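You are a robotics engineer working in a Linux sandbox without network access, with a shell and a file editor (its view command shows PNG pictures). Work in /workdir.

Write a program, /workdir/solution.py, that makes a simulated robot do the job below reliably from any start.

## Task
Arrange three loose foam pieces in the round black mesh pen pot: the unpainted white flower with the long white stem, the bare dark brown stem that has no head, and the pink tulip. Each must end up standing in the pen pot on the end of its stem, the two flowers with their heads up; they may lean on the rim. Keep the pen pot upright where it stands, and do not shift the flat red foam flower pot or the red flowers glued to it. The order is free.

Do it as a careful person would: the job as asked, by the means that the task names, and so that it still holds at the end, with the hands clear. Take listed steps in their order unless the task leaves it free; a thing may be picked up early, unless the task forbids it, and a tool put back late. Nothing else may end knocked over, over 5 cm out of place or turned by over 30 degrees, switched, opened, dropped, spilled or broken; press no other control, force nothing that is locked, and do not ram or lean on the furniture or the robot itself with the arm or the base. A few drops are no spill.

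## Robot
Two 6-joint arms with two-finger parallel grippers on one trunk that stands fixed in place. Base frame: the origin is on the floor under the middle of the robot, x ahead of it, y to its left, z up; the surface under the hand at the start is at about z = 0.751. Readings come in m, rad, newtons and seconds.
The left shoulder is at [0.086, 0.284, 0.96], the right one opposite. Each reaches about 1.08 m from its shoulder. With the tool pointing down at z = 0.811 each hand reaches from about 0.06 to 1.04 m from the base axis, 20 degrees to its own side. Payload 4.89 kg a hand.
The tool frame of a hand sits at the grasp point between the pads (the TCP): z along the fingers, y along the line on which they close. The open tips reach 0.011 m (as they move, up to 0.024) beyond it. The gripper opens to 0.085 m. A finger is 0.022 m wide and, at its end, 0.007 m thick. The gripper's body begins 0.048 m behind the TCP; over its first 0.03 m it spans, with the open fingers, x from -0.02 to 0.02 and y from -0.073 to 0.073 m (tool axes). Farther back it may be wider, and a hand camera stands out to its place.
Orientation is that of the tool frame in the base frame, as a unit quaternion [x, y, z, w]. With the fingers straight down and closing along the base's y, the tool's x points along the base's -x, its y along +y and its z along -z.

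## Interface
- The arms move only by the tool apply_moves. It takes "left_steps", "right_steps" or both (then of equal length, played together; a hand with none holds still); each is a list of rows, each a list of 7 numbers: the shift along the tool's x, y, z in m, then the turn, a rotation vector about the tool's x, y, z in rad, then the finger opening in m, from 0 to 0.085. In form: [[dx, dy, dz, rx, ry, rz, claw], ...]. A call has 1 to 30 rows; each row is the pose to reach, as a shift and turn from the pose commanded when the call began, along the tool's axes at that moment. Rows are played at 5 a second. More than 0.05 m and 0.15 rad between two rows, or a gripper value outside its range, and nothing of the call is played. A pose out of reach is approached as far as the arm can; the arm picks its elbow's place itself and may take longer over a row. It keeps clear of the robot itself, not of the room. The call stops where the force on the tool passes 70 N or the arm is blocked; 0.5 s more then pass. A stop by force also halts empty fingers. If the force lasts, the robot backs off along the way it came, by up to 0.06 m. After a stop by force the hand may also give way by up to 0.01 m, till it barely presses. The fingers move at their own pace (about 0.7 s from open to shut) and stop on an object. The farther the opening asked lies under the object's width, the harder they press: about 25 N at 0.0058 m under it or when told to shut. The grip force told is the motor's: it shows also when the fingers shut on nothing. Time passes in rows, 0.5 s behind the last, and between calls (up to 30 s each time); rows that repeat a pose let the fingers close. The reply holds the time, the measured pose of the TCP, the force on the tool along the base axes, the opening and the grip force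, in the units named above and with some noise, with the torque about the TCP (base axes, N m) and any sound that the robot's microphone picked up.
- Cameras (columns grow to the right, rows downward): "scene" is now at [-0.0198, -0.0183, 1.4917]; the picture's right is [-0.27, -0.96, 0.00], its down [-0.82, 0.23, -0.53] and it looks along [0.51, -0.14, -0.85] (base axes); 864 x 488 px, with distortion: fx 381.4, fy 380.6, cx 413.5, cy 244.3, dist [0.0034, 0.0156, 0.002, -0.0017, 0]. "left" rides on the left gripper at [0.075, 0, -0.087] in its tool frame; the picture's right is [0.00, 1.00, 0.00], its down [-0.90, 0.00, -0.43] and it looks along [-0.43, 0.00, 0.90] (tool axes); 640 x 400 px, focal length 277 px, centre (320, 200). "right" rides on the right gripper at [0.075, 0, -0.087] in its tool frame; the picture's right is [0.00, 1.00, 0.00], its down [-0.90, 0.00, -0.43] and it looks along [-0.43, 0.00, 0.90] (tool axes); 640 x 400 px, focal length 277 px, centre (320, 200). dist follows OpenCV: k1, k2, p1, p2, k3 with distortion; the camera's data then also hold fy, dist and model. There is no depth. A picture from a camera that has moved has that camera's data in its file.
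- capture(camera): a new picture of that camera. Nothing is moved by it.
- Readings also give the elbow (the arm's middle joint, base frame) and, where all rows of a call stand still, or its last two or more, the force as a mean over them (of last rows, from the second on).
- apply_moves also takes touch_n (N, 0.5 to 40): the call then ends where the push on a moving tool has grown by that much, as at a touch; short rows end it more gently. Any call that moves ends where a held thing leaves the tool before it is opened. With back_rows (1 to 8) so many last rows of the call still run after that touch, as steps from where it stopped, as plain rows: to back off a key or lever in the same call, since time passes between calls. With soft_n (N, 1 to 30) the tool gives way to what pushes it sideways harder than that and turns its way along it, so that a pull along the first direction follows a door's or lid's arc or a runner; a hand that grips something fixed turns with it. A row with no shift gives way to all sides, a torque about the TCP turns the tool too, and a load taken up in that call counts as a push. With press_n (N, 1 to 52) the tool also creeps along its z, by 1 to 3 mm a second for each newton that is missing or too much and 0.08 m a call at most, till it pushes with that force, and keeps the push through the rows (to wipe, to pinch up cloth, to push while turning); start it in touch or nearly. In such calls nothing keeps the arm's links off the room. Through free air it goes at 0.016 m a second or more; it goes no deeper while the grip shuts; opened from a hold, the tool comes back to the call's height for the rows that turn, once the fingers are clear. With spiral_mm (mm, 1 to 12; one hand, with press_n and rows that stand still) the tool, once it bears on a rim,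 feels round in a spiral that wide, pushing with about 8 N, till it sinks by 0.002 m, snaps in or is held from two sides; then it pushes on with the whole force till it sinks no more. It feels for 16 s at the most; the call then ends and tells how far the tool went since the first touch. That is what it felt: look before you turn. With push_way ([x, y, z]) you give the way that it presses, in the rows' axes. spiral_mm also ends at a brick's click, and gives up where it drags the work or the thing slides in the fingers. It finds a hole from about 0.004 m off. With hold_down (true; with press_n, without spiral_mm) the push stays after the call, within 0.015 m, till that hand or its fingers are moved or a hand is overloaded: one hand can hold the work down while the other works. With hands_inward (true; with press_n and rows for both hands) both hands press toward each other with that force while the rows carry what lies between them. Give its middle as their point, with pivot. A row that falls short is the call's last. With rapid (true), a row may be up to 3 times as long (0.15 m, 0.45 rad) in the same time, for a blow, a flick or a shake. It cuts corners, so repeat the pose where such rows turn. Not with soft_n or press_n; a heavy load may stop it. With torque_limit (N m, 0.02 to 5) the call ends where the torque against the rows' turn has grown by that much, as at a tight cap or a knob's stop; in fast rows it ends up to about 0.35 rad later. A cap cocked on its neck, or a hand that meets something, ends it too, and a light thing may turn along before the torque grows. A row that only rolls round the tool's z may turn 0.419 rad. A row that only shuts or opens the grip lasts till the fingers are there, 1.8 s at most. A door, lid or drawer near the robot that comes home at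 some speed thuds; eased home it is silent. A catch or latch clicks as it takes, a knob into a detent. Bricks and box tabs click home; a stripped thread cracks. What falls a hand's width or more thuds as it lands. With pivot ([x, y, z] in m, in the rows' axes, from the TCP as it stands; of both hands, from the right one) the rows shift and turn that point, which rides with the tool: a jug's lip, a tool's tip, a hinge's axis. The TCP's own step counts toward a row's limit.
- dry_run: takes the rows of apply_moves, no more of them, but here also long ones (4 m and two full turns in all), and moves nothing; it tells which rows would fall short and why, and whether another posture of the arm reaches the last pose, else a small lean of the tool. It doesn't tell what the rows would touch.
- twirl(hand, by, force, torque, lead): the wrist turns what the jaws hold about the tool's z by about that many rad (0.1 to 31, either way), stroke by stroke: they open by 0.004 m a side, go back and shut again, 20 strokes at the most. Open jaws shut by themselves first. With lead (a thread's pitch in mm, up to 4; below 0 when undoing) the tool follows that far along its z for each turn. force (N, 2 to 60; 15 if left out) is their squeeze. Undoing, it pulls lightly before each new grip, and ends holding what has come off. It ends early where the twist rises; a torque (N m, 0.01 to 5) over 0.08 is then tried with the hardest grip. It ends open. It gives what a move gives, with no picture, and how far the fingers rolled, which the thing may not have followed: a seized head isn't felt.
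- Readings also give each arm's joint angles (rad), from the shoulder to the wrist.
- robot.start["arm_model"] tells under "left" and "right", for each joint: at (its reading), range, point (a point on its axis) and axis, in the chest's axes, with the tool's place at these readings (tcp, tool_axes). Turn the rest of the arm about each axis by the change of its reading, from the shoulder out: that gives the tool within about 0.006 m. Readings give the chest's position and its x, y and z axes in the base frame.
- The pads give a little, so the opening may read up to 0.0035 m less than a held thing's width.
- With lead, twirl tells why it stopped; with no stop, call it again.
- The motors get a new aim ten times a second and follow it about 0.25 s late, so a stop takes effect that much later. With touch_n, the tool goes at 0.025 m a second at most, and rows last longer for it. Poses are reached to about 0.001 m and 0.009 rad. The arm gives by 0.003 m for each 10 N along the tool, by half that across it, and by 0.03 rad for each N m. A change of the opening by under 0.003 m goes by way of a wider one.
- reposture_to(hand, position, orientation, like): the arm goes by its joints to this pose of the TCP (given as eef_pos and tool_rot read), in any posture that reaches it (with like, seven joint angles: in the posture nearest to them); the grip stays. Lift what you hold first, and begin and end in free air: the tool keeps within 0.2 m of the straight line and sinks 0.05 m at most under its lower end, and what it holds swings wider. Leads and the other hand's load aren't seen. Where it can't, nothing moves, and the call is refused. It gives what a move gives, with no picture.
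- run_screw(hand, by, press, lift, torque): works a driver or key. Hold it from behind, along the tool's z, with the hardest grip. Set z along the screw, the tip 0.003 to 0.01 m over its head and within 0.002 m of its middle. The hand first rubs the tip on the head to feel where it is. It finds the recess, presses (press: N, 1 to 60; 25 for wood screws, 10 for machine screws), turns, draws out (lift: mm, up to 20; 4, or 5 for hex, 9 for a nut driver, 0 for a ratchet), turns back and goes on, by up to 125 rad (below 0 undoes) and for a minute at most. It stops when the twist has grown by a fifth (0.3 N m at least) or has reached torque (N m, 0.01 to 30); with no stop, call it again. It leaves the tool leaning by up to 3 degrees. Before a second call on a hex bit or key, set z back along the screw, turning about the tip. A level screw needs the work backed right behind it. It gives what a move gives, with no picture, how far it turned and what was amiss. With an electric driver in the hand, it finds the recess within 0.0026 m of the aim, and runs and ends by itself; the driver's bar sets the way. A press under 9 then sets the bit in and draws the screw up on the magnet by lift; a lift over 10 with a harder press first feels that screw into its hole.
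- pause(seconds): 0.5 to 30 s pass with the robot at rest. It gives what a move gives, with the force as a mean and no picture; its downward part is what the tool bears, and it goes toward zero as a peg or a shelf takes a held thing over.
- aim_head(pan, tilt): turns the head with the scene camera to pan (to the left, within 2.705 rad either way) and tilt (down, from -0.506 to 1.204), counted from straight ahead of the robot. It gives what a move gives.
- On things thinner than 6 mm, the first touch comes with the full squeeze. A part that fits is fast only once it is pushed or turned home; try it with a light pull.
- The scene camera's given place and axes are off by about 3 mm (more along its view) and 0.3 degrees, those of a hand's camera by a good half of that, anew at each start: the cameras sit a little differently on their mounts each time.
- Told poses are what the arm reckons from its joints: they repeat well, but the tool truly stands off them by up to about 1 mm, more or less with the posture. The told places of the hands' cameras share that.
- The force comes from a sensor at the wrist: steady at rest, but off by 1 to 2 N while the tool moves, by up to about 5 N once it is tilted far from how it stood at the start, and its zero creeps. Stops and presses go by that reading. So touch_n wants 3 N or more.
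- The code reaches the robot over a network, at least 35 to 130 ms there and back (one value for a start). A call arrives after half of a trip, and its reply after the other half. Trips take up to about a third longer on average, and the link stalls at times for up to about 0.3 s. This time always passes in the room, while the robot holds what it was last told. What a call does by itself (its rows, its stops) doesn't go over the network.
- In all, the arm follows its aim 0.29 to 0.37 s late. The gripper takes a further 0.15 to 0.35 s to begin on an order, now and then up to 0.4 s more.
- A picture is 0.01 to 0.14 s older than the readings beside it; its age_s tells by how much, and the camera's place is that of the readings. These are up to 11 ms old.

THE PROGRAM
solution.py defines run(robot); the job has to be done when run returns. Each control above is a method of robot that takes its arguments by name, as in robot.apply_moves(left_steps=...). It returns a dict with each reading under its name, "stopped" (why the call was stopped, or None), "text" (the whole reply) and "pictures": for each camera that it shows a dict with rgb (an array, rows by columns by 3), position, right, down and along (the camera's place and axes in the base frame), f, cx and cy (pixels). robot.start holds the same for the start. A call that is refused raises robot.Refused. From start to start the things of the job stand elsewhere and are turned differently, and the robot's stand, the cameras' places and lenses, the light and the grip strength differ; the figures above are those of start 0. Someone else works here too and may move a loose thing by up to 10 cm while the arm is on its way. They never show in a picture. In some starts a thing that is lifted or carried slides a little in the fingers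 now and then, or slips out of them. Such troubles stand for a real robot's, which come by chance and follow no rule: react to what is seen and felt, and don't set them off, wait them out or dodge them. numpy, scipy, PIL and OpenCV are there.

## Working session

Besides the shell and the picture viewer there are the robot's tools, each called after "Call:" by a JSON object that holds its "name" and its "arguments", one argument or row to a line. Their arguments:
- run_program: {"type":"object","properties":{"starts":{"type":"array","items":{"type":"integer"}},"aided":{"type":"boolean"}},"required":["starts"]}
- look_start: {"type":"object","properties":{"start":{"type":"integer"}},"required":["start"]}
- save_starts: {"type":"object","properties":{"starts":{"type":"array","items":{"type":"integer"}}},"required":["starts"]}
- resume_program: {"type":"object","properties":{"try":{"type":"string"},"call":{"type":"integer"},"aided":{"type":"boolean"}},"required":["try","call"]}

Start 0 reads:
clock: 0.0
left_eef_pos: [0.6471, 0.3951, 0.9912]
left_tool_rot: [0.0, 1.0, 0.0, 0.0]
left_contact_force: [0.0, 0.0, 0.0]
left_wrist_torque: [0.0, 0.0, 0.0]
left_opening: 0.0853
left_finger_force: 0.0
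left_joint angles: [-0.188, 0.251, 0.0, 1.681, 1.932, 1.571, -0.188]
left_elbow: [0.1651, 0.4331, 1.372]
right_eef_pos: [0.5374, -0.1602, 1.0961]
right_tool_rot: [0.0, 1.0, 0.0, 0.0]
right_contact_force: [0.0, 0.0, 0.0]
right_wrist_torque: [0.0, 0.0, 0.0]
right_opening: 0.0853
right_finger_force: 0.0
right_joint angles: [0.25, 0.087, 0.0, 1.599, 1.688, 1.571, 0.25]
right_elbow: [0.094, -0.404, 1.3829]
chest position: [-0.0001, 0.0001, 0.9598]
chest axes: [[1.0, 0.0, 0.0], [0.0, 1.0, 0.0], [0.0, 0.0, 1.0]]
head pan, tilt: [-0.269, 1.016]
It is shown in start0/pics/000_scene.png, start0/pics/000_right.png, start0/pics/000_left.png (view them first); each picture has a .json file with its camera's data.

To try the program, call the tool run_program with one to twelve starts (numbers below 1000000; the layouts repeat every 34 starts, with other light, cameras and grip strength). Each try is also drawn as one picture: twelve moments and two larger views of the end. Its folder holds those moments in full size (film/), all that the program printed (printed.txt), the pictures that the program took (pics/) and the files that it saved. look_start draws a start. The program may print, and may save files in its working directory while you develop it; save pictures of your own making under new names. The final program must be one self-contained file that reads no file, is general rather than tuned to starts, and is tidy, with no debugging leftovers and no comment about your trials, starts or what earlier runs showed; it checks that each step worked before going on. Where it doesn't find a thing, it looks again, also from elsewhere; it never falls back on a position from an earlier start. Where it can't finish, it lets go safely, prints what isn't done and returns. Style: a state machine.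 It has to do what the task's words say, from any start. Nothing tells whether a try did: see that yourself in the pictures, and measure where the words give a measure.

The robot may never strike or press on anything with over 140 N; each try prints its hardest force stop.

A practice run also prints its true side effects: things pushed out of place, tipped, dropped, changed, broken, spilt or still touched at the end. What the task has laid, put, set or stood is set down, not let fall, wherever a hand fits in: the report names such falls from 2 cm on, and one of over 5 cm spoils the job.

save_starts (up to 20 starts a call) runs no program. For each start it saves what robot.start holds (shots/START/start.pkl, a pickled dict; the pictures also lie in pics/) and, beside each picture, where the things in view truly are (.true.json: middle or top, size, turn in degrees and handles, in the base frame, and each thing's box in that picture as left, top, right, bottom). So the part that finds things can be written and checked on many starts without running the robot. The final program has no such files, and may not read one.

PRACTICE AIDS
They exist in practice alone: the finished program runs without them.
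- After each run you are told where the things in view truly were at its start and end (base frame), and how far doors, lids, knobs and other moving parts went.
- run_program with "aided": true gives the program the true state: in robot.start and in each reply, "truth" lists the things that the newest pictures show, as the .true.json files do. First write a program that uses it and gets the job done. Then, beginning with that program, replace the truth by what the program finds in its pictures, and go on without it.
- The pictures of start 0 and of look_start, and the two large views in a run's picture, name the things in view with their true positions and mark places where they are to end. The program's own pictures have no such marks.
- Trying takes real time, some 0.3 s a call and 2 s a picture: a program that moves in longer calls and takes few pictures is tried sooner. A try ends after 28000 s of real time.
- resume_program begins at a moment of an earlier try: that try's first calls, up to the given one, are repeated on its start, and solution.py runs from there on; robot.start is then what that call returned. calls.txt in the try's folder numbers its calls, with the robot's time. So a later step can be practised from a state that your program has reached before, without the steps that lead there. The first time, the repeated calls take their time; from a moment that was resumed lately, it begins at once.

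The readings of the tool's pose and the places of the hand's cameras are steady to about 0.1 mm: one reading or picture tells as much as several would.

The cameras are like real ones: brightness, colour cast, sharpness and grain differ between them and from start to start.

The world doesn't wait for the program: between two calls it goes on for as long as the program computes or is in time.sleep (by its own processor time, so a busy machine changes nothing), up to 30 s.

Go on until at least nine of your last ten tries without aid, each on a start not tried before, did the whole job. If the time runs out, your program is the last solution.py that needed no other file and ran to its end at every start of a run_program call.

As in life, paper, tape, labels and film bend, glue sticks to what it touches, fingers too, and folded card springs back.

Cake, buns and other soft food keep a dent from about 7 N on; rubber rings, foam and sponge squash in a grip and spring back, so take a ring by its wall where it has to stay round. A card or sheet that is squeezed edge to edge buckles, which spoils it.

```bash
cd /workdir; ls -laR . | head -50; cat start0/pics/*.json; nproc; free -g; python3 -V; pip list 2>/dev/null
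```

```text
.:
total 16
drwxr-xr-x  4 agent agent 4096 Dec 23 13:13 .
drwxr-xr-x 22 root  root  4096 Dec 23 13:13 ..
drwxr-xr-x  2 agent agent 4096 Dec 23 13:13 pics
drwxr-xr-x  3 agent agent 4096 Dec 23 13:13 start0

./pics:
total 8
drwxr-xr-x 2 agent agent 4096 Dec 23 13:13 .
drwxr-xr-x 4 agent agent 4096 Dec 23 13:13 ..

./start0:
total 12
drwxr-xr-x 3 agent agent 4096 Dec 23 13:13 .
drwxr-xr-x 4 agent agent 4096 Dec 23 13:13 ..
drwxr-xr-x 2 agent agent 4096 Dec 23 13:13 pics

./start0/pics:
total 1432
drwxr-xr-x 2 agent agent   4096 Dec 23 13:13 .
drwxr-xr-x 3 agent agent   4096 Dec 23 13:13 ..
-rw-r--r-- 1 agent agent    195 Jan  1  1970 000_left.json
-rw-r--r-- 1 agent agent 376042 Jan  1  1970 000_left.png
-rw-r--r-- 1 agent agent    196 Jan  1  1970 000_right.json
-rw-r--r-- 1 agent agent 436862 Jan  1  1970 000_right.png
-rw-r--r-- 1 agent agent    276 Jan  1  1970 000_scene.json
-rw-r--r-- 1 agent agent 627595 Jan  1  1970 000_scene.png
{"position": [0.5713, 0.3958, 1.0782], "right": [0.0006, 1.0, 0.0001], "down": [0.9032, -0.0007, 0.4291], "along": [0.4291, -0.0001, -0.9032], "f": 277.4, "cx": 320.0, "cy": 200.0, "age_s": 0.02}{"position": [0.4618, -0.1609, 1.1835], "right": [0.0003, 1.0, 0.0002], "down": [0.9029, -0.0003, 0.4298], "along": [0.4298, 0.0001, -0.9029], "f": 277.4, "cx": 320.0, "cy": 200.0, "age_s": 0.018}{"position": [-0.0198, -0.0183, 1.4917], "right": [-0.2663, -0.9639, 0.0], "down": [-0.8192, 0.2263, -0.527], "along": [0.508, -0.1403, -0.8499], "f": 381.4, "cx": 413.5, "cy": 244.3, "fy": 380.6, "dist": [0.0034, 0.0156, 0.002, -0.0017, 0], "model": "radial", "age_s": 0.032}2
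               total        used        free      shared  buff/cache   available
Mem:               3           0           3           0           0           3
Swap:              0           0           0
Python 3.13.15
```

View /workdir/start0/pics/000_scene.png

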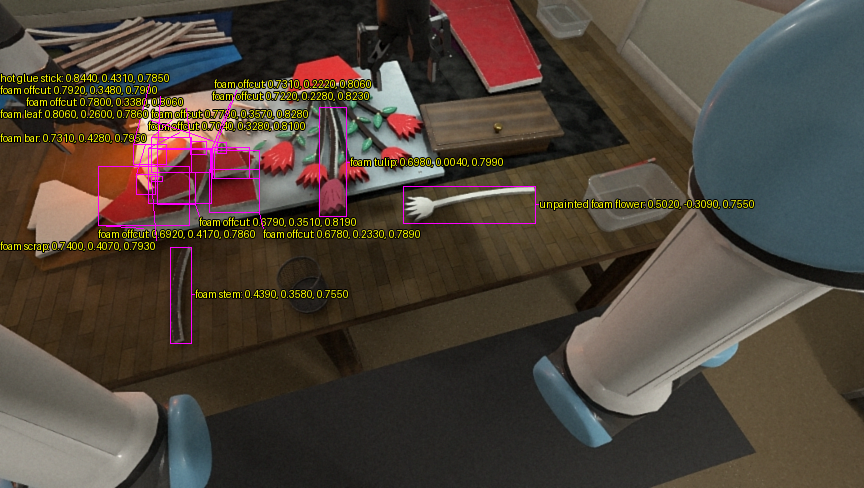

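View /workdir/start0/pics/000_right.png

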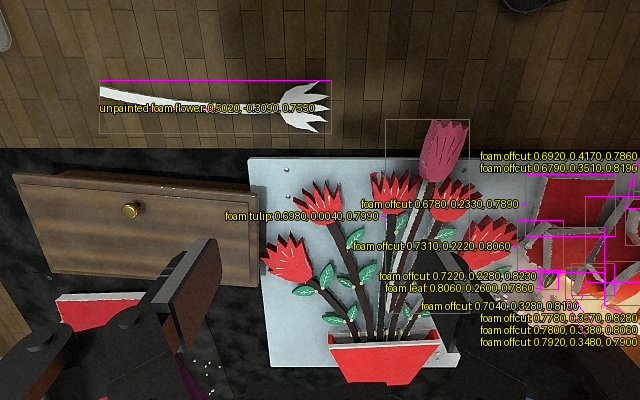

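View /workdir/start0/pics/000_left.png

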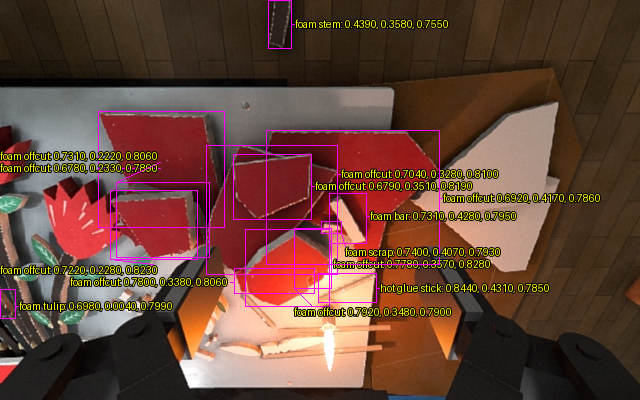

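Call:
{"name": "save_starts", "arguments": {
  "starts": [0,1,2,3,4,5,6,7,8,9,10,11,12,13,14,15,16,17,18,19]
}}

```text
shots/0: start.pkl, pics/000_scene.true.json, pics/000_right.true.json, pics/000_left.true.json
shots/1: start.pkl, pics/000_scene.true.json, pics/000_right.true.json, pics/000_left.true.json
shots/2: start.pkl, pics/000_scene.true.json, pics/000_right.true.json, pics/000_left.true.json
shots/3: start.pkl, pics/000_scene.true.json, pics/000_right.true.json, pics/000_left.true.json
shots/4: start.pkl, pics/000_scene.true.json, pics/000_right.true.json, pics/000_left.true.json
shots/5: start.pkl, pics/000_scene.true.json, pics/000_right.true.json, pics/000_left.true.json
shots/6: start.pkl, pics/000_scene.true.json, pics/000_right.true.json, pics/000_left.true.json
shots/7: start.pkl, pics/000_scene.true.json, pics/000_right.true.json, pics/000_left.true.json
shots/8: start.pkl, pics/000_scene.true.json, pics/000_right.true.json, pics/000_left.true.json
shots/9: start.pkl, pics/000_scene.true.json, pics/000_right.true.json, pics/000_left.true.json
shots/10: start.pkl, pics/000_scene.true.json, pics/000_right.true.json, pics/000_left.true.json
shots/11: start.pkl, pics/000_scene.true.json, pics/000_right.true.json, pics/000_left.true.json
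shots/12: start.pkl, pics/000_scene.true.json, pics/000_right.true.json, pics/000_left.true.json
shots/13: start.pkl, pics/000_scene.true.json, pics/000_right.true.json, pics/000_left.true.json
shots/14: start.pkl, pics/000_scene.true.json, pics/000_right.true.json, pics/000_left.true.json
shots/15: start.pkl, pics/000_scene.true.json, pics/000_right.true.json, pics/000_left.true.json
shots/16: start.pkl, pics/000_scene.true.json, pics/000_right.true.json, pics/000_left.true.json
shots/17: start.pkl, pics/000_scene.true.json, pics/000_right.true.json, pics/000_left.true.json
shots/18: start.pkl, pics/000_scene.true.json, pics/000_right.true.json, pics/000_left.true.json
shots/19: start.pkl, pics/000_scene.true.json, pics/000_right.true.json, pics/000_left.true.json
```

```bash
cd /workdir; ls -R shots | head -40; ls pics | head; cat shots/0/pics/*scene*.true.json || cat shots/0/*.true.json
```

```text
shots:
0
1
10
11
12
13
14
15
16
17
18
19
2
3
4
5
6
7
8
9

shots/0:
pics
start.pkl

shots/0/pics:
000_left.json
000_left.png
000_left.true.json
000_right.json
000_right.png
000_right.true.json
000_scene.json
000_scene.png
000_scene.true.json

shots/1:
pics
start.pkl
{"time_s": 0.0, "things": [{"name": "unpainted foam flower", "centre": [0.502, -0.309, 0.755], "size": [0.074, 0.333, 0.01], "yaw": -6.0, "tilt": 0, "foot_top_z": [0.75, 0.76], "box": [403, 186, 535, 223]}, {"name": "foam stem", "centre": [0.439, 0.358, 0.755], "size": [0.224, 0.035, 0.01], "yaw": 1.0, "tilt": 0, "foot_top_z": [0.75, 0.76], "box": [170, 247, 191, 343]}, {"name": "foam tulip", "centre": [0.698, 0.004, 0.799], "size": [0.078, 0.347, 0.014], "yaw": 89.0, "tilt": 26, "foot_top_z": [0.771, 0.827], "box": [319, 107, 346, 216]}, {"name": "foam offcut", "centre": [0.679, 0.351, 0.819], "size": [0.079,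 0.058, 0.016], "yaw": 96.0, "tilt": 13, "foot_top_z": [0.802, 0.836], "box": [157, 172, 195, 204]}, {"name": "foam offcut", "centre": [0.704, 0.328, 0.81], "size": [0.16, 0.097, 0.014], "yaw": 144.0, "tilt": 13, "foot_top_z": [0.782, 0.838], "box": [148, 148, 211, 203]}, {"name": "foam offcut", "centre": [0.778, 0.357, 0.828], "size": [0.094, 0.083, 0.012], "yaw": 121.0, "tilt": 16, "foot_top_z": [0.805, 0.851], "box": [151, 137, 191, 172]}, {"name": "foam offcut", "centre": [0.692, 0.417, 0.786], "size": [0.182, 0.17, 0.008], "yaw": 65.0, "tilt": 0, "foot_top_z": [0.782, 0.79], "box": [98, 166, 189, 225]}, {"name": "foam bar", "centre": [0.731, 0.428, 0.795], "size": [0.067, 0.015, 0.01], "yaw": 29.0, "tilt": 0, "foot_top_z": [0.79, 0.8], "box": [136, 174, 155, 194]}, {"name": "foam scrap", "centre": [0.74, 0.407, 0.793], "size": [0.025, 0.012, 0.006], "yaw": 102.0, "tilt": 0, "foot_top_z": [0.79, 0.796], "box": [151, 176, 162, 181]}, {"name": "foam offcut", "centre": [0.78, 0.338, 0.806], "size": [0.101, 0.074, 0.014], "yaw": 101.0, "tilt": 0, "foot_top_z": [0.799, 0.813], "box": [190, 141, 206, 154]}, {"name": "foam offcut", "centre": [0.722, 0.228, 0.823], "size": [0.076, 0.073, 0.016], "yaw": 94.0, "tilt": 0, "foot_top_z": [0.815, 0.831], "box": [212, 147, 249, 178]}, {"name": "foam offcut", "centre": [0.792, 0.348, 0.79], "size": [0.119, 0.09, 0.017], "yaw": 55.0, "tilt": 0, "foot_top_z": [0.782, 0.799], "box": [157, 149, 210, 172]}, {"name": "foam offcut", "centre": [0.678, 0.233, 0.789], "size": [0.142, 0.103, 0.015], "yaw": 2.0, "tilt": 0, "foot_top_z": [0.782, 0.797], "box": [209, 169, 259, 212]}, {"name": "foam offcut", "centre": [0.731, 0.222, 0.806], "size": [0.099, 0.073, 0.018], "yaw": 67.0, "tilt": 0, "foot_top_z": [0.797, 0.815], "box": [214, 150, 259,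 178]}, {"name": "hot glue stick", "centre": [0.844, 0.431, 0.785], "size": [0.089, 0.007, 0.007], "yaw": 121.0, "tilt": 0, "foot_top_z": [0.782, 0.789], "box": [133, 144, 166, 164]}, {"name": "foam leaf", "centre": [0.806, 0.26, 0.786], "size": [0.053, 0.019, 0.008], "yaw": 177.0, "tilt": 0, "foot_top_z": [0.782, 0.79], "box": [217, 142, 226, 153]}]}
```

Call:
{"name": "save_starts", "arguments": {
  "starts": [20,21,22,23,24,25,26,27,28,29,30,31,32,33]
}}

```text
shots/20: start.pkl, pics/000_scene.true.json, pics/000_right.true.json, pics/000_left.true.json
shots/21: start.pkl, pics/000_scene.true.json, pics/000_right.true.json, pics/000_left.true.json
shots/22: start.pkl, pics/000_scene.true.json, pics/000_right.true.json, pics/000_left.true.json
shots/23: start.pkl, pics/000_scene.true.json, pics/000_right.true.json, pics/000_left.true.json
shots/24: start.pkl, pics/000_scene.true.json, pics/000_right.true.json, pics/000_left.true.json
shots/25: start.pkl, pics/000_scene.true.json, pics/000_right.true.json, pics/000_left.true.json
shots/26: start.pkl, pics/000_scene.true.json, pics/000_right.true.json, pics/000_left.true.json
shots/27: start.pkl, pics/000_scene.true.json, pics/000_right.true.json, pics/000_left.true.json
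shots/28: start.pkl, pics/000_scene.true.json, pics/000_right.true.json, pics/000_left.true.json
shots/29: start.pkl, pics/000_scene.true.json, pics/000_right.true.json, pics/000_left.true.json
shots/30: start.pkl, pics/000_scene.true.json, pics/000_right.true.json, pics/000_left.true.json
shots/31: start.pkl, pics/000_scene.true.json, pics/000_right.true.json, pics/000_left.true.json
shots/32: start.pkl, pics/000_scene.true.json, pics/000_right.true.json, pics/000_left.true.json
shots/33: start.pkl, pics/000_scene.true.json, pics/000_right.true.json, pics/000_left.true.json
```

```bash
cd /workdir; python3 -c "
import pickle,json,numpy as np
s=pickle.load(open('shots/0/start.pkl','rb'))
for k,v in s.items():
    if k=='pictures':
        for c,p in v.items(): print(c,{a:(b if a!='rgb' else b.shape) for a,b in p.items()})
    else: print(k,':',v)
for i in range(34):
    s=pickle.load(open(f'shots/{i}/start.pkl','rb'))
    print(i,s['left_eef_pos'],s['right_eef_pos'],s.get('head pan, tilt'), s['chest position'])
    seen={}
    for c in ['scene','left','right']:
        for t in json.load(open(f'shots/{i}/pics/000_{c}.true.json'))['things']:
            if t['name'] in ['unpainted foam flower','foam stem','foam tulip'] or 'pot' in t['name']: seen[t['name']]=t
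    for n,t in seen.items(): print('    ',n,t['centre'],t['size'],t['yaw'],t['tilt'],t['foot_top_z'])
"
```

```text
stopped : None
text : clock: 0.0
left_eef_pos: [0.6471, 0.3951, 0.9912]
left_tool_rot: [0.0, 1.0, 0.0, 0.0]
left_contact_force: [0.0, 0.0, 0.0]
left_wrist_torque: [0.0, 0.0, 0.0]
left_opening: 0.0853
left_finger_force: 0.0
left_joint angles: [-0.188, 0.251, 0.0, 1.681, 1.932, 1.571, -0.188]
left_elbow: [0.1651, 0.4331, 1.372]
right_eef_pos: [0.5374, -0.1602, 1.0961]
right_tool_rot: [0.0, 1.0, 0.0, 0.0]
right_contact_force: [0.0, 0.0, 0.0]
right_wrist_torque: [0.0, 0.0, 0.0]
right_opening: 0.0853
right_finger_force: 0.0
right_joint angles: [0.25, 0.087, 0.0, 1.599, 1.688, 1.571, 0.25]
right_elbow: [0.094, -0.404, 1.3829]
chest position: [-0.0001, 0.0001, 0.9598]
chest axes: [[1.0, 0.0, 0.0], [0.0, 1.0, 0.0], [0.0, 0.0, 1.0]]
head pan, tilt: [-0.269, 1.016]
clock : 0.0
left_eef_pos : [0.6471, 0.3951, 0.9912]
left_tool_rot : [0.0, 1.0, 0.0, 0.0]
left_contact_force : [0.0, 0.0, 0.0]
left_wrist_torque : [0.0, 0.0, 0.0]
left_opening : 0.0853
left_finger_force : 0.0
left_joint angles : [-0.188, 0.251, 0.0, 1.681, 1.932, 1.571, -0.188]
left_elbow : [0.1651, 0.4331, 1.372]
right_eef_pos : [0.5374, -0.1602, 1.0961]
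right_tool_rot : [0.0, 1.0, 0.0, 0.0]
right_contact_force : [0.0, 0.0, 0.0]
right_wrist_torque : [0.0, 0.0, 0.0]
right_opening : 0.0853
right_finger_force : 0.0
right_joint angles : [0.25, 0.087, 0.0, 1.599, 1.688, 1.571, 0.25]
right_elbow : [0.094, -0.404, 1.3829]
chest position : [-0.0001, 0.0001, 0.9598]
chest axes : [[1.0, 0.0, 0.0], [0.0, 1.0, 0.0], [0.0, 0.0, 1.0]]
head pan, tilt : [-0.269, 1.016]
scene {'position': array([-0.0198, -0.0183,  1.4917]), 'right': array([-0.2663, -0.9639,  0.    ]), 'down': array([-0.8192,  0.2263, -0.527 ]), 'along': array([ 0.508 , -0.1403, -0.8499]), 'f': 381.4, 'cx': 413.5, 'cy': 244.3, 'fy': 380.6, 'dist': array([ 0.0034,  0.0156,  0.002 , -0.0017,  0.    ]), 'model': 'radial', 'age_s': 0.032, 'rgb': (488, 864, 3)}
right {'position': array([ 0.4618, -0.1609,  1.1835]), 'right': array([3.e-04, 1.e+00, 2.e-04]), 'down': array([ 9.029e-01, -3.000e-04,  4.298e-01]), 'along': array([ 4.298e-01,  1.000e-04, -9.029e-01]), 'f': 277.4, 'cx': 320.0, 'cy': 200.0, 'age_s': 0.018, 'rgb': (400, 640, 3)}
left {'position': array([0.5713, 0.3958, 1.0782]), 'right': array([6.e-04, 1.e+00, 1.e-04]), 'down': array([ 9.032e-01, -7.000e-04,  4.291e-01]), 'along': array([ 4.291e-01, -1.000e-04, -9.032e-01]), 'f': 277.4, 'cx': 320.0, 'cy': 200.0, 'age_s': 0.02, 'rgb': (400, 640, 3)}
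arm_model : {'left': {'at': [-0.18762, 0.25168, 0.0, 1.68058, 1.93208, 1.5708, -0.18797], 'range': [[-2.96706, 2.96706], [-1.65806, 1.95477], [0.0, 0.0], [0.03491, 2.86234], [-1.15192, 4.76475], [-2.96706, 2.96706], [-3.05433, 3.05433]], 'point': [[0.06, 0.42, 0.0], [0.0857, 0.2844, 0.0], [0.0857, 0.2844, 0.0], [0.1653, 0.4329, 0.4116], [0.5255, 0.5013, 0.273], [0.5492, 0.3765, 0.273], [0.6474, 0.3951, 0.1729]], 'axis': [[0.0, 0.0, -1.0], [-0.1865, 0.9825, 0.0], [0.0, 0.0, 0.0], [-0.1865, 0.9825, 0.0], [0.1865, -0.9825, 0.0], [0.9825, 0.1865, -0.0003], [0.0003, 0.0, 1.0]], 'slides': [False, False, False, False, False, False, False], 'tcp': [0.6474, 0.3951, 0.0309], 'tool_axes': [[-1.0, 0.0003, 0.0003], [0.0003, 1.0, 0.0], [-0.0003, 0.0, -1.0]]}, 'right': {'at': [0.24923, 0.08744, 0.0, 1.59907, 1.68704, 1.5708, 0.24941], 'range': [[-2.96706, 2.96706], [-1.65806, 1.95477], [0.0, 0.0], [0.03491, 2.86234], [-1.15192, 4.76475], [-2.96706, 2.96706], [-3.05433, 3.05433]], 'point': [[0.06, -0.42, 0.0], [0.026, -0.2863, 0.0], [0.026, -0.2863, 0.0], [0.0942, -0.4041, 0.4234], [0.4716, -0.308, 0.3781], [0.4402, -0.1849, 0.3781], [0.5372, -0.1602, 0.2782]], 'axis': [[0.0, 0.0, 1.0], [-0.2467, 0.9691, 0.0], [0.0, 0.0, 0.0], [-0.2467, 0.9691, 0.0], [0.2467, -0.9691, 0.0], [-0.9691, -0.2467, -0.0006], [0.0006, 0.0001, -1.0]], 'slides': [False, False, False, False, False, False, False], 'tcp': [0.5373, -0.1602, 0.1361], 'tool_axes': [[-1.0, 0.0001, -0.0006], [0.0001, 1.0, 0.0001], [0.0006, 0.0001, -1.0]]}}
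0 [0.6471, 0.3951, 0.9912] [0.5374, -0.1602, 1.0961] [-0.269, 1.016] [-0.0001, 0.0001, 0.9598]
     unpainted foam flower [0.502, -0.309, 0.755] [0.074, 0.333, 0.01] -6.0 0 [0.75, 0.76]
     foam stem [0.439, 0.358, 0.755] [0.224, 0.035, 0.01] 1.0 0 [0.75, 0.76]
     foam tulip [0.698, 0.004, 0.799] [0.078, 0.347, 0.014] 89.0 26 [0.771, 0.827]
1 [0.5077, 0.2377, 1.052] [0.5276, -0.1888, 1.0862] [0.14, 0.916] [-0.0002, -0.0, 0.96]
     unpainted foam flower [0.398, -0.238, 0.755] [0.074, 0.333, 0.01] -136.0 0 [0.75, 0.76]
     pen pot [0.414, 0.008, 0.799] [0.08, 0.08, 0.098] 103.0 0 [0.75, 0.848]
     foam stem [0.37, 0.2, 0.755] [0.224, 0.035, 0.01] -16.0 0 [0.75, 0.76]
     foam tulip [0.698, 0.004, 0.799] [0.078, 0.347, 0.014] 89.0 26 [0.771, 0.827]
2 [0.59, 0.2521, 1.0232] [0.5428, -0.1404, 1.0906] [-0.12, 0.824] [0.0001, 0.0, 0.9601]
     unpainted foam flower [0.466, -0.215, 0.756] [0.074, 0.333, 0.01] -143.0 2 [0.749, 0.762]
     pen pot [0.497, 0.22, 0.799] [0.08, 0.08, 0.098] 166.0 0 [0.75, 0.848]
     foam stem [0.391, 0.153, 0.755] [0.224, 0.035, 0.01] -91.0 0 [0.75, 0.76]
     foam tulip [0.698, 0.004, 0.799] [0.078, 0.347, 0.014] 89.0 26 [0.771, 0.827]
3 [0.6135, 0.28, 0.9937] [0.6528, -0.2105, 1.0644] [0.22, 0.84] [0.0, -0.0001, 0.96]
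     unpainted foam flower [0.44, -0.326, 0.755] [0.074, 0.333, 0.01] -146.0 0 [0.75, 0.76]
     pen pot [0.445, 0.111, 0.799] [0.08, 0.08, 0.098] 177.0 0 [0.75, 0.848]
     foam stem [0.439, 0.489, 0.755] [0.224, 0.035, 0.01] -134.0 0 [0.75, 0.76]
     foam tulip [0.748, 0.004, 0.799] [0.078, 0.347, 0.014] 89.0 26 [0.771, 0.827]
4 [0.6683, 0.2504, 1.0734] [0.6626, -0.2033, 1.0476] [0.072, 0.845] [0.0001, 0.0001, 0.9599]
     unpainted foam flower [0.414, -0.244, 0.755] [0.074, 0.333, 0.01] 6.0 0 [0.75, 0.76]Traceback (most recent call last):
  File "<string>", line 15, in <module>
    for n,t in seen.items(): print('    ',n,t['centre'],t['size'],t['yaw'],t['tilt'],t['foot_top_z'])
                                            ~^^^^^^^^^^
KeyError: 'centre'
```

```bash
cd /workdir; python3 -c "
import pickle,json,numpy as np
names=set()
for i in range(34):
    s=pickle.load(open(f'shots/{i}/start.pkl','rb'))
    print(i,s['left_eef_pos'],s['right_eef_pos'],s.get('head pan, tilt'), s['chest position'], s['pictures']['scene']['f'],s['pictures']['left']['f'],s['pictures']['left'].get('dist'))
    seen={}
    for c in ['scene','left','right']:
        for t in json.load(open(f'shots/{i}/pics/000_{c}.true.json'))['things']:
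            names.add(t['name'])
            if t['name'] in ['unpainted foam flower','foam stem','foam tulip'] or 'pot' in t['name']: seen[t['name']]=t
    for n,t in sorted(seen.items()): print('    ',n,[v for k,v in t.items() if k not in ('name','box','size')])
print(names)
"; cat shots/4/pics/000_scene.true.json | head -c 1500
```

```text
0 [0.6471, 0.3951, 0.9912] [0.5374, -0.1602, 1.0961] [-0.269, 1.016] [-0.0001, 0.0001, 0.9598] 381.4 277.4 None
     foam stem [[0.439, 0.358, 0.755], 1.0, 0, [0.75, 0.76]]
     foam tulip [[0.698, 0.004, 0.799], 89.0, 26, [0.771, 0.827]]
     unpainted foam flower [[0.502, -0.309, 0.755], -6.0, 0, [0.75, 0.76]]
1 [0.5077, 0.2377, 1.052] [0.5276, -0.1888, 1.0862] [0.14, 0.916] [-0.0002, -0.0, 0.96] 320.0 277.4 None
     foam stem [[0.37, 0.2, 0.755], -16.0, 0, [0.75, 0.76]]
     foam tulip [[0.698, 0.004, 0.799], 89.0, 26, [0.771, 0.827]]
     pen pot [[0.414, 0.008, 0.799], 103.0, 0, [0.75, 0.848]]
     unpainted foam flower [[0.398, -0.238, 0.755], -136.0, 0, [0.75, 0.76]]
2 [0.59, 0.2521, 1.0232] [0.5428, -0.1404, 1.0906] [-0.12, 0.824] [0.0001, 0.0, 0.9601] 298.8 277.4 None
     foam stem [[0.391, 0.153, 0.755], -91.0, 0, [0.75, 0.76]]
     foam tulip [[0.698, 0.004, 0.799], 89.0, 26, [0.771, 0.827]]
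     pen pot [[0.497, 0.22, 0.799], 166.0, 0, [0.75, 0.848]]
     unpainted foam flower [[0.466, -0.215, 0.756], -143.0, 2, [0.749, 0.762]]
3 [0.6135, 0.28, 0.9937] [0.6528, -0.2105, 1.0644] [0.22, 0.84] [0.0, -0.0001, 0.96] 336.7 277.4 None
     foam stem [[0.439, 0.489, 0.755], -134.0, 0, [0.75, 0.76]]
     foam tulip [[0.748, 0.004, 0.799], 89.0, 26, [0.771, 0.827]]
     pen pot [[0.445, 0.111, 0.799], 177.0, 0, [0.75, 0.848]]
     unpainted foam flower [[0.44, -0.326, 0.755], -146.0, 0, [0.75, 0.76]]
4 [0.6683, 0.2504, 1.0734] [0.6626, -0.2033, 1.0476] [0.072, 0.845] [0.0001, 0.0001, 0.9599] 325.1 277.4 None
     foam stem [[0.472, 0.295, 0.755], 43.0, 0, [0.75, 0.76]]
     foam tulip [[0.748, -0.046, 0.799], 89.0, 26, [0.771, 0.827]]
     pen pot [[0.457, 0.089, 0.754], -15.0]
     unpainted foam flower [[0.414, -0.244, 0.755], 6.0, 0, [0.75, 0.76]]
5 [0.5614, 0.2305, 1.0143] [0.6238, -0.2704, 1.001] [-0.173, 1.033] [0.0001, 0.0001, 0.9601] 350.5 277.4 None
     foam stem [[0.439, 0.183, 0.755], -162.0, 0, [0.75, 0.76]]
     foam tulip [[0.698, -0.046, 0.799], 89.0, 26, [0.771, 0.827]]
     pen pot [[0.509, 0.066, 0.799], 89.0, 0, [0.75, 0.848]]
     unpainted foam flower [[0.422, -0.194, 0.755], -140.0, 0, [0.75, 0.76]]
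6 [0.5407, 0.2762, 1.0694] [0.5672, -0.2581, 1.0921] [-0.096, 1.014] [-0.0001, -0.0001, 0.9602] 403.2 277.4 None
     foam stem [[0.446, 0.183, 0.755], 6.0, 0, [0.75, 0.76]]
     foam tulip [[0.698, -0.046, 0.799], 89.0, 26, [0.771, 0.827]]
     pen pot [[0.425, 0.083, 0.799], 152.0, 0, [0.75, 0.848]]
     unpainted foam flower [[0.34, -0.177, 0.755], 5.0, 0, [0.75, 0.76]]
7 [0.5364, 0.1613, 1.058] [0.5374, -0.3081, 1.0013] [0.007, 0.99] [-0.0001, 0.0001, 0.9599] 323.9 277.4 None
     foam stem [[0.296, 0.34, 0.755], -67.0, 0, [0.75, 0.76]]
     foam tulip [[0.648, -0.046, 0.799], 89.0, 26, [0.771, 0.827]]
     unpainted foam flower [[0.342, -0.351, 0.755], -174.0, 0, [0.75, 0.76]]
8 [0.6024, 0.414, 1.0979] [0.5503, -0.1065, 1.0887] [0.019, 0.948] [0.0001, 0.0, 0.96] 373.4 277.4 None
     foam stem [[0.398, 0.549, 0.755], 53.0, 0, [0.75, 0.76]]
     foam tulip [[0.648, 0.004, 0.799], 89.0, 26, [0.771, 0.827]]
     unpainted foam flower [[0.342, -0.272, 0.755], 136.0, 0, [0.75, 0.76]]
9 [0.5507, 0.2538, 1.0489] [0.6354, -0.2682, 0.9966] [-0.096, 0.892] [0.0001, -0.0, 0.96] 313.6 277.4 None
     foam stem [[0.429, 0.212, 0.755], 58.0, 0, [0.75, 0.76]]
     foam tulip [[0.648, -0.096, 0.799], 89.0, 26, [0.771, 0.827]]
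     pen pot [[0.346, 0.032, 0.754], -85.0]
     unpainted foam flower [[0.405, -0.207, 0.755], -15.0, 0, [0.75, 0.76]]
10 [0.6938, 0.2364, 1.0017] [0.7145, -0.3489, 1.0111] [-0.005, 0.85] [0.0, 0.0002, 0.96] 350.6 277.4 None
     foam stem [[0.379, 0.302, 0.755], 54.0, 0, [0.75, 0.76]]
     foam tulip [[0.698, -0.046, 0.799], 89.0, 26, [0.771, 0.827]]
     pen pot [[0.529, 0.068, 0.754], 62.0]
     unpainted foam flower [[0.441, -0.34, 0.755], -179.0, 0, [0.75, 0.76]]
11 [0.6187, 0.1544, 1.0477] [0.5603, -0.3158, 1.0071] [-0.295, 0.89] [-0.0, -0.0, 0.9602] 351.3 277.4 None
     foam stem [[0.415, 0.242, 0.755], -43.0, 0, [0.75, 0.76]]
     foam tulip [[0.698, -0.096, 0.799], 89.0, 26, [0.771, 0.827]]
     pen pot [[0.369, -0.084, 0.754], 151.0]
     unpainted foam flower [[0.4, -0.304, 0.755], 128.0, 0, [0.75, 0.76]]
12 [0.6118, 0.1749, 1.0652] [0.6497, -0.435, 1.0968] [-0.077, 0.806] [-0.0001, -0.0001, 0.9599] 307.3 277.4 None
     foam stem [[0.429, 0.168, 0.755], -98.0, 0, [0.75, 0.76]]
     foam tulip [[0.698, -0.096, 0.799], 89.0, 26, [0.771, 0.827]]
     unpainted foam flower [[0.391, -0.361, 0.755], -150.0, 0, [0.75, 0.76]]
13 [0.6417, 0.1452, 1.0573] [0.5439, -0.358, 1.0515] [0.154, 0.902] [-0.0001, -0.0, 0.9599] 299.9 277.4 None
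     foam stem [[0.351, 0.262, 0.755], -117.0, 0, [0.75, 0.76]]
     foam tulip [[0.648, -0.096, 0.799], 89.0, 26, [0.771, 0.827]]
     unpainted foam flower [[0.41, -0.352, 0.755], -19.0, 0, [0.75, 0.76]]
14 [0.5963, 0.2683, 1.044] [0.544, -0.1345, 1.0367] [-0.113, 0.991] [0.0001, -0.0, 0.9601] 354.8 277.4 None
     foam stem [[0.382, 0.452, 0.755], 106.0, 0, [0.75, 0.76]]
     foam tulip [[0.748, -0.046, 0.799], 89.0, 26, [0.771, 0.827]]
     pen pot [[0.408, 0.161, 0.799], 176.0, 0, [0.75, 0.848]]
     unpainted foam flower [[0.462, -0.352, 0.755], 158.0, 0, [0.75, 0.76]]
15 [0.6296, 0.3518, 1.0437] [0.522, -0.2048, 1.0369] [-0.145, 0.871] [0.0001, 0.0, 0.96] 396.0 277.4 None
     foam stem [[0.359, 0.263, 0.755], 69.0, 0, [0.75, 0.76]]
     foam tulip [[0.698, 0.004, 0.799], 89.0, 26, [0.771, 0.827]]
     pen pot [[0.403, 0.085, 0.754], -80.0]
     unpainted foam flower [[0.538, -0.266, 0.756], -6.0, 2, [0.749, 0.763]]
16 [0.5317, 0.5105, 1.0379] [0.5947, -0.0508, 1.0256] [0.211, 0.991] [-0.0001, -0.0001, 0.9601] 300.9 277.4 None
     foam stem [[0.363, 0.484, 0.755], -108.0, 0, [0.75, 0.76]]
     foam tulip [[0.648, 0.004, 0.799], 89.0, 26, [0.771, 0.827]]
     pen pot [[0.448, 0.129, 0.754], -86.0]
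     unpainted foam flower [[0.375, -0.004, 0.756], -88.0, 0, [0.75, 0.762]]
17 [0.5613, 0.2628, 1.0774] [0.6758, -0.1691, 1.0056] [-0.246, 0.944] [-0.0, -0.0, 0.9599] 351.0 277.4 None
     foam stem [[0.427, 0.275, 0.756], -6.0, 3, [0.75, 0.763]]
     foam tulip [[0.648, 0.004, 0.799], 89.0, 26, [0.771, 0.827]]
     unpainted foam flower [[0.401, -0.227, 0.755], 0.0, 0, [0.75, 0.76]]
18 [0.6797, 0.2262, 0.9965] [0.5838, -0.2758, 1.0319] [0.014, 0.826] [-0.0001, -0.0001, 0.9599] 332.7 277.4 None
     foam stem [[0.372, 0.232, 0.755], -142.0, 0, [0.75, 0.76]]
     foam tulip [[0.698, -0.096, 0.799], 89.0, 26, [0.771, 0.827]]
     unpainted foam flower [[0.403, -0.43, 0.755], 4.0, 0, [0.75, 0.76]]
19 [0.6287, 0.4242, 1.0187] [0.5495, -0.1091, 1.0893] [-0.112, 0.901] [-0.0001, 0.0001, 0.9599] 359.6 277.4 None
     foam stem [[0.303, 0.311, 0.755], -93.0, 0, [0.75, 0.76]]
     foam tulip [[0.648, 0.004, 0.799], 89.0, 26, [0.771, 0.827]]
     pen pot [[0.431, 0.145, 0.754], -157.0]
     unpainted foam flower [[0.284, -0.206, 0.755], 173.0, 0, [0.75, 0.76]]
20 [0.5869, 0.4142, 1.0887] [0.5306, -0.1815, 1.0126] [-0.049, 1.019] [-0.0, 0.0001, 0.9601] 335.4 277.4 None
     foam stem [[0.376, 0.47, 0.755], 10.0, 0, [0.75, 0.76]]
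     foam tulip [[0.648, -0.046, 0.799], 89.0, 26, [0.771, 0.827]]
     pen pot [[0.435, 0.204, 0.754], -50.0]
     unpainted foam flower [[0.432, -0.408, 0.755], -7.0, 0, [0.75, 0.76]]
21 [0.6428, 0.0655, 0.9983] [0.4719, -0.4119, 1.0906] [-0.529, 1.021] [0.0001, 0.0003, 0.9599] 336.0 277.4 None
     foam stem [[0.377, 0.137, 0.755], 0.0, 0, [0.75, 0.76]]
     foam tulip [[0.698, -0.096, 0.799], 89.0, 26, [0.771, 0.827]]
     unpainted foam flower [[0.372, -0.391, 0.755], -153.0, 0, [0.75, 0.76]]
22 [0.6222, 0.345, 1.0435] [0.5363, -0.1642, 1.0778] [-0.26, 0.901] [-0.0, 0.0001, 0.9601] 333.2 277.4 None
     foam stem [[0.326, 0.299, 0.755], 78.0, 0, [0.75, 0.76]]
     foam tulip [[0.698, -0.046, 0.799], 89.0, 26, [0.771, 0.827]]
     pen pot [[0.514, 0.221, 0.799], -92.0, 0, [0.75, 0.848]]
     unpainted foam flower [[0.367, -0.243, 0.755], 28.0, 0, [0.75, 0.76]]
23 [0.6995, 0.2698, 1.0044] [0.5184, -0.2136, 1.0289] [-0.068, 0.817] [0.0, 0.0001, 0.9601] 302.6 277.4 None
     foam stem [[0.439, 0.408, 0.755], 94.0, 0, [0.75, 0.76]]
     foam tulip [[0.698, -0.096, 0.799], 89.0, 26, [0.771, 0.827]]
     pen pot [[0.381, -0.001, 0.754], -174.0]
     unpainted foam flower [[0.42, -0.381, 0.755], 63.0, 0, [0.75, 0.76]]
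24 [0.4945, 0.2639, 1.0832] [0.6526, -0.274, 1.0724] [-0.03, 1.012] [0.0, 0.0, 0.9601] 348.8 277.4 None
     foam stem [[0.597, 0.358, 0.755], -99.0, 0, [0.75, 0.76]]
     foam tulip [[0.848, 0.004, 0.799], 89.0, 26, [0.771, 0.827]]
     pen pot [[0.575, 0.149, 0.799], -45.0, 0, [0.75, 0.848]]
     unpainted foam flower [[0.498, -0.279, 0.755], -178.0, 0, [0.75, 0.76]]
25 [0.5236, 0.2003, 1.0328] [0.5721, -0.2669, 1.019] [-0.044, 0.998] [-0.0001, -0.0001, 0.9599] 391.7 277.4 None
     foam stem [[0.418, 0.299, 0.755], -121.0, 0, [0.75, 0.76]]
     foam tulip [[0.698, -0.046, 0.799], 89.0, 26, [0.771, 0.827]]
     pen pot [[0.501, 0.1, 0.799], -98.0, 0, [0.75, 0.848]]
     unpainted foam flower [[0.35, -0.362, 0.755], -172.0, 0, [0.75, 0.76]]
26 [0.6437, 0.3897, 1.0112] [0.5862, -0.1394, 1.0487] [0.239, 0.99] [-0.0001, -0.0001, 0.9601] 339.3 277.4 None
     foam stem [[0.453, 0.402, 0.755], 61.0, 0, [0.75, 0.76]]
     foam tulip [[0.698, -0.046, 0.799], 89.0, 26, [0.771, 0.827]]
     pen pot [[0.381, 0.064, 0.754], 48.0]
     unpainted foam flower [[0.403, -0.216, 0.755], 114.0, 0, [0.75, 0.76]]
27 [0.5765, 0.3624, 1.0672] [0.5538, -0.0881, 1.0196] [0.15, 0.911] [0.0, 0.0001, 0.9602] 337.7 277.4 None
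     foam stem [[0.349, 0.367, 0.755], -167.0, 0, [0.75, 0.76]]
     foam tulip [[0.648, 0.004, 0.799], 89.0, 26, [0.771, 0.827]]
     unpainted foam flower [[0.438, -0.192, 0.755], -160.0, 0, [0.75, 0.76]]
28 [0.5126, 0.3933, 0.9962] [0.5561, -0.0693, 1.0249] [0.614, 0.965] [0.0001, -0.0001, 0.9602] 294.6 277.4 None
     foam stem [[0.429, 0.485, 0.755], 16.0, 0, [0.75, 0.76]]
     foam tulip [[0.698, -0.046, 0.799], 89.0, 26, [0.771, 0.827]]
     pen pot [[0.524, 0.108, 0.799], -121.0, 0, [0.75, 0.848]]
     unpainted foam flower [[0.418, -0.119, 0.756], -81.0, 0, [0.75, 0.762]]
29 [0.5727, 0.3608, 1.0043] [0.5523, -0.0967, 1.0213] [0.295, 1.094] [0.0, 0.0, 0.9599] 330.2 277.4 None
     foam stem [[0.348, 0.349, 0.755], 48.0, 0, [0.75, 0.76]]
     foam tulip [[0.648, 0.004, 0.799], 89.0, 26, [0.771, 0.827]]
     pen pot [[0.465, 0.178, 0.754], -149.0]
     unpainted foam flower [[0.361, -0.111, 0.755], 131.0, 0, [0.75, 0.76]]
30 [0.4835, 0.413, 0.9891] [0.5504, -0.1084, 1.0108] [0.084, 0.984] [-0.0001, -0.0001, 0.9602] 328.6 277.4 None
     foam stem [[0.383, 0.538, 0.755], 131.0, 0, [0.75, 0.76]]
     foam tulip [[0.648, -0.046, 0.799], 89.0, 26, [0.771, 0.827]]
     pen pot [[0.444, 0.122, 0.754], -16.0]
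     unpainted foam flower [[0.38, -0.119, 0.756], 65.0, 0, [0.75, 0.762]]
31 [0.5828, 0.4163, 1.0284] [0.5429, -0.1365, 1.0274] [0.569, 1.012] [-0.0, 0.0002, 0.9599] 381.3 277.4 None
     foam stem [[0.396, 0.446, 0.755], 33.0, 0, [0.75, 0.76]]
     foam tulip [[0.648, -0.046, 0.799], 89.0, 26, [0.771, 0.827]]
     unpainted foam flower [[0.452, -0.034, 0.755], 174.0, 0, [0.75, 0.76]]
32 [0.6987, 0.3326, 0.9996] [0.5936, -0.2353, 1.0259] [-0.084, 0.862] [-0.0, -0.0, 0.9601] 304.1 277.4 None
     foam stem [[0.452, 0.435, 0.755], 74.0, 0, [0.75, 0.76]]
     foam tulip [[0.698, -0.046, 0.799], 89.0, 26, [0.771, 0.827]]
     unpainted foam flower [[0.47, -0.291, 0.755], 147.0, 0, [0.75, 0.76]]
33 [0.5554, 0.0767, 1.0759] [0.6681, -0.3549, 1.044] [-0.131, 1.014] [-0.0001, -0.0, 0.9599] 304.5 277.4 None
     foam stem [[0.386, 0.232, 0.755], 82.0, 0, [0.75, 0.76]]
     foam tulip [[0.748, -0.096, 0.799], 89.0, 26, [0.771, 0.827]]
     pen pot [[0.446, -0.044, 0.799], 126.0, 0, [0.75, 0.848]]
     unpainted foam flower [[0.485, -0.391, 0.755], -132.0, 0, [0.75, 0.76]]
{'foam tulip', 'foam sheet offcut', 'foam scrap', 'pen pot', 'foam leaf', 'unpainted foam leaf', 'foam stem', 'wooden box lid', 'hot glue stick', 'foam flower', 'wooden box', 'foam bar', 'candle stub', 'unpainted foam flower', 'foam offcut'}
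{"time_s": 0.0, "things": [{"name": "unpainted foam flower", "centre": [0.414, -0.244, 0.755], "size": [0.074, 0.333, 0.01], "yaw": 6.0, "tilt": 0, "foot_top_z": [0.75, 0.76], "box": [457, 309, 587, 337]}, {"name": "pen pot", "top": [0.457, 0.089, 0.754], "size": [0.055, 0.055], "yaw": -15.0}, {"name": "foam stem", "centre": [0.472, 0.295, 0.755], "size": [0.224, 0.035, 0.01], "yaw": 43.0, "tilt": 0, "foot_top_z": [0.75, 0.76], "box": [301, 261, 341, 320]}, {"name": "foam tulip", "centre": [0.748, -0.046, 0.799], "size": [0.078, 0.347, 0.014], "yaw": 89.0, "tilt": 26, "foot_top_z": [0.771, 0.827], "box": [431, 177, 459, 256]}, {"name": "foam offcut", "centre": [0.729, 0.301, 0.819], "size": [0.079, 0.058, 0.016], "yaw": 96.0, "tilt": 13, "foot_top_z": [0.802, 0.836], "box": [321, 198, 348, 218]}, {"name": "foam offcut", "centre": [0.772, 0.178, 0.823], "size": [0.076, 0.073, 0.016], "yaw": 94.0, "tilt": 0, "foot_top_z": [0.815, 0.831], "box": [362, 190, 388, 209]}, {"name": "foam offcut", "centre": [0.754, 0.278, 0.81], "size": [0.16, 0.097, 0.014], "yaw": 144.0, "tilt": 13, "foot_top_z": [0.782, 0.838], "box": [315, 185, 364, 223]}, {"name": "foam flower", "centre": [0.861, -0.174, 0.791], "size": [0.156, 0.385, 0.018], "yaw": 90.0, "tilt": 0, "foot_top_z": [0.782, 0.8], "box": [460, 164, 515, 239]}, {"name": "foam offcut", "centre": [0.828, 0.307, 0.828], "size": [0.094, 0.083, 0.012], "yaw": 121.0, "tilt": 16, "foot_top_z": [0.805, 0.851], "box": [325, 175, 354, 197]}, {"n
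```

```bash
cd /workdir; mkdir -p dev; python3 -c "
import cv2,numpy as np
for k in range(0,34,6):
    ims=[cv2.imread(f'shots/{i%34}/pics/000_scene.png') for i in range(k,k+6)]
    for i,im in enumerate(ims): cv2.putText(im,str(k+i),(10,470),0,1,(0,255,255),2)
    cv2.imwrite(f'dev/m{k}.png',np.vstack([np.hstack(ims[j:j+2]) for j in (0,2,4)]))
"; python3 -c "import cv2,scipy,numpy;print(cv2.__version__,scipy.__version__,numpy.__version__)"
```

```text
4.12.0 1.16.1 2.3.5
```

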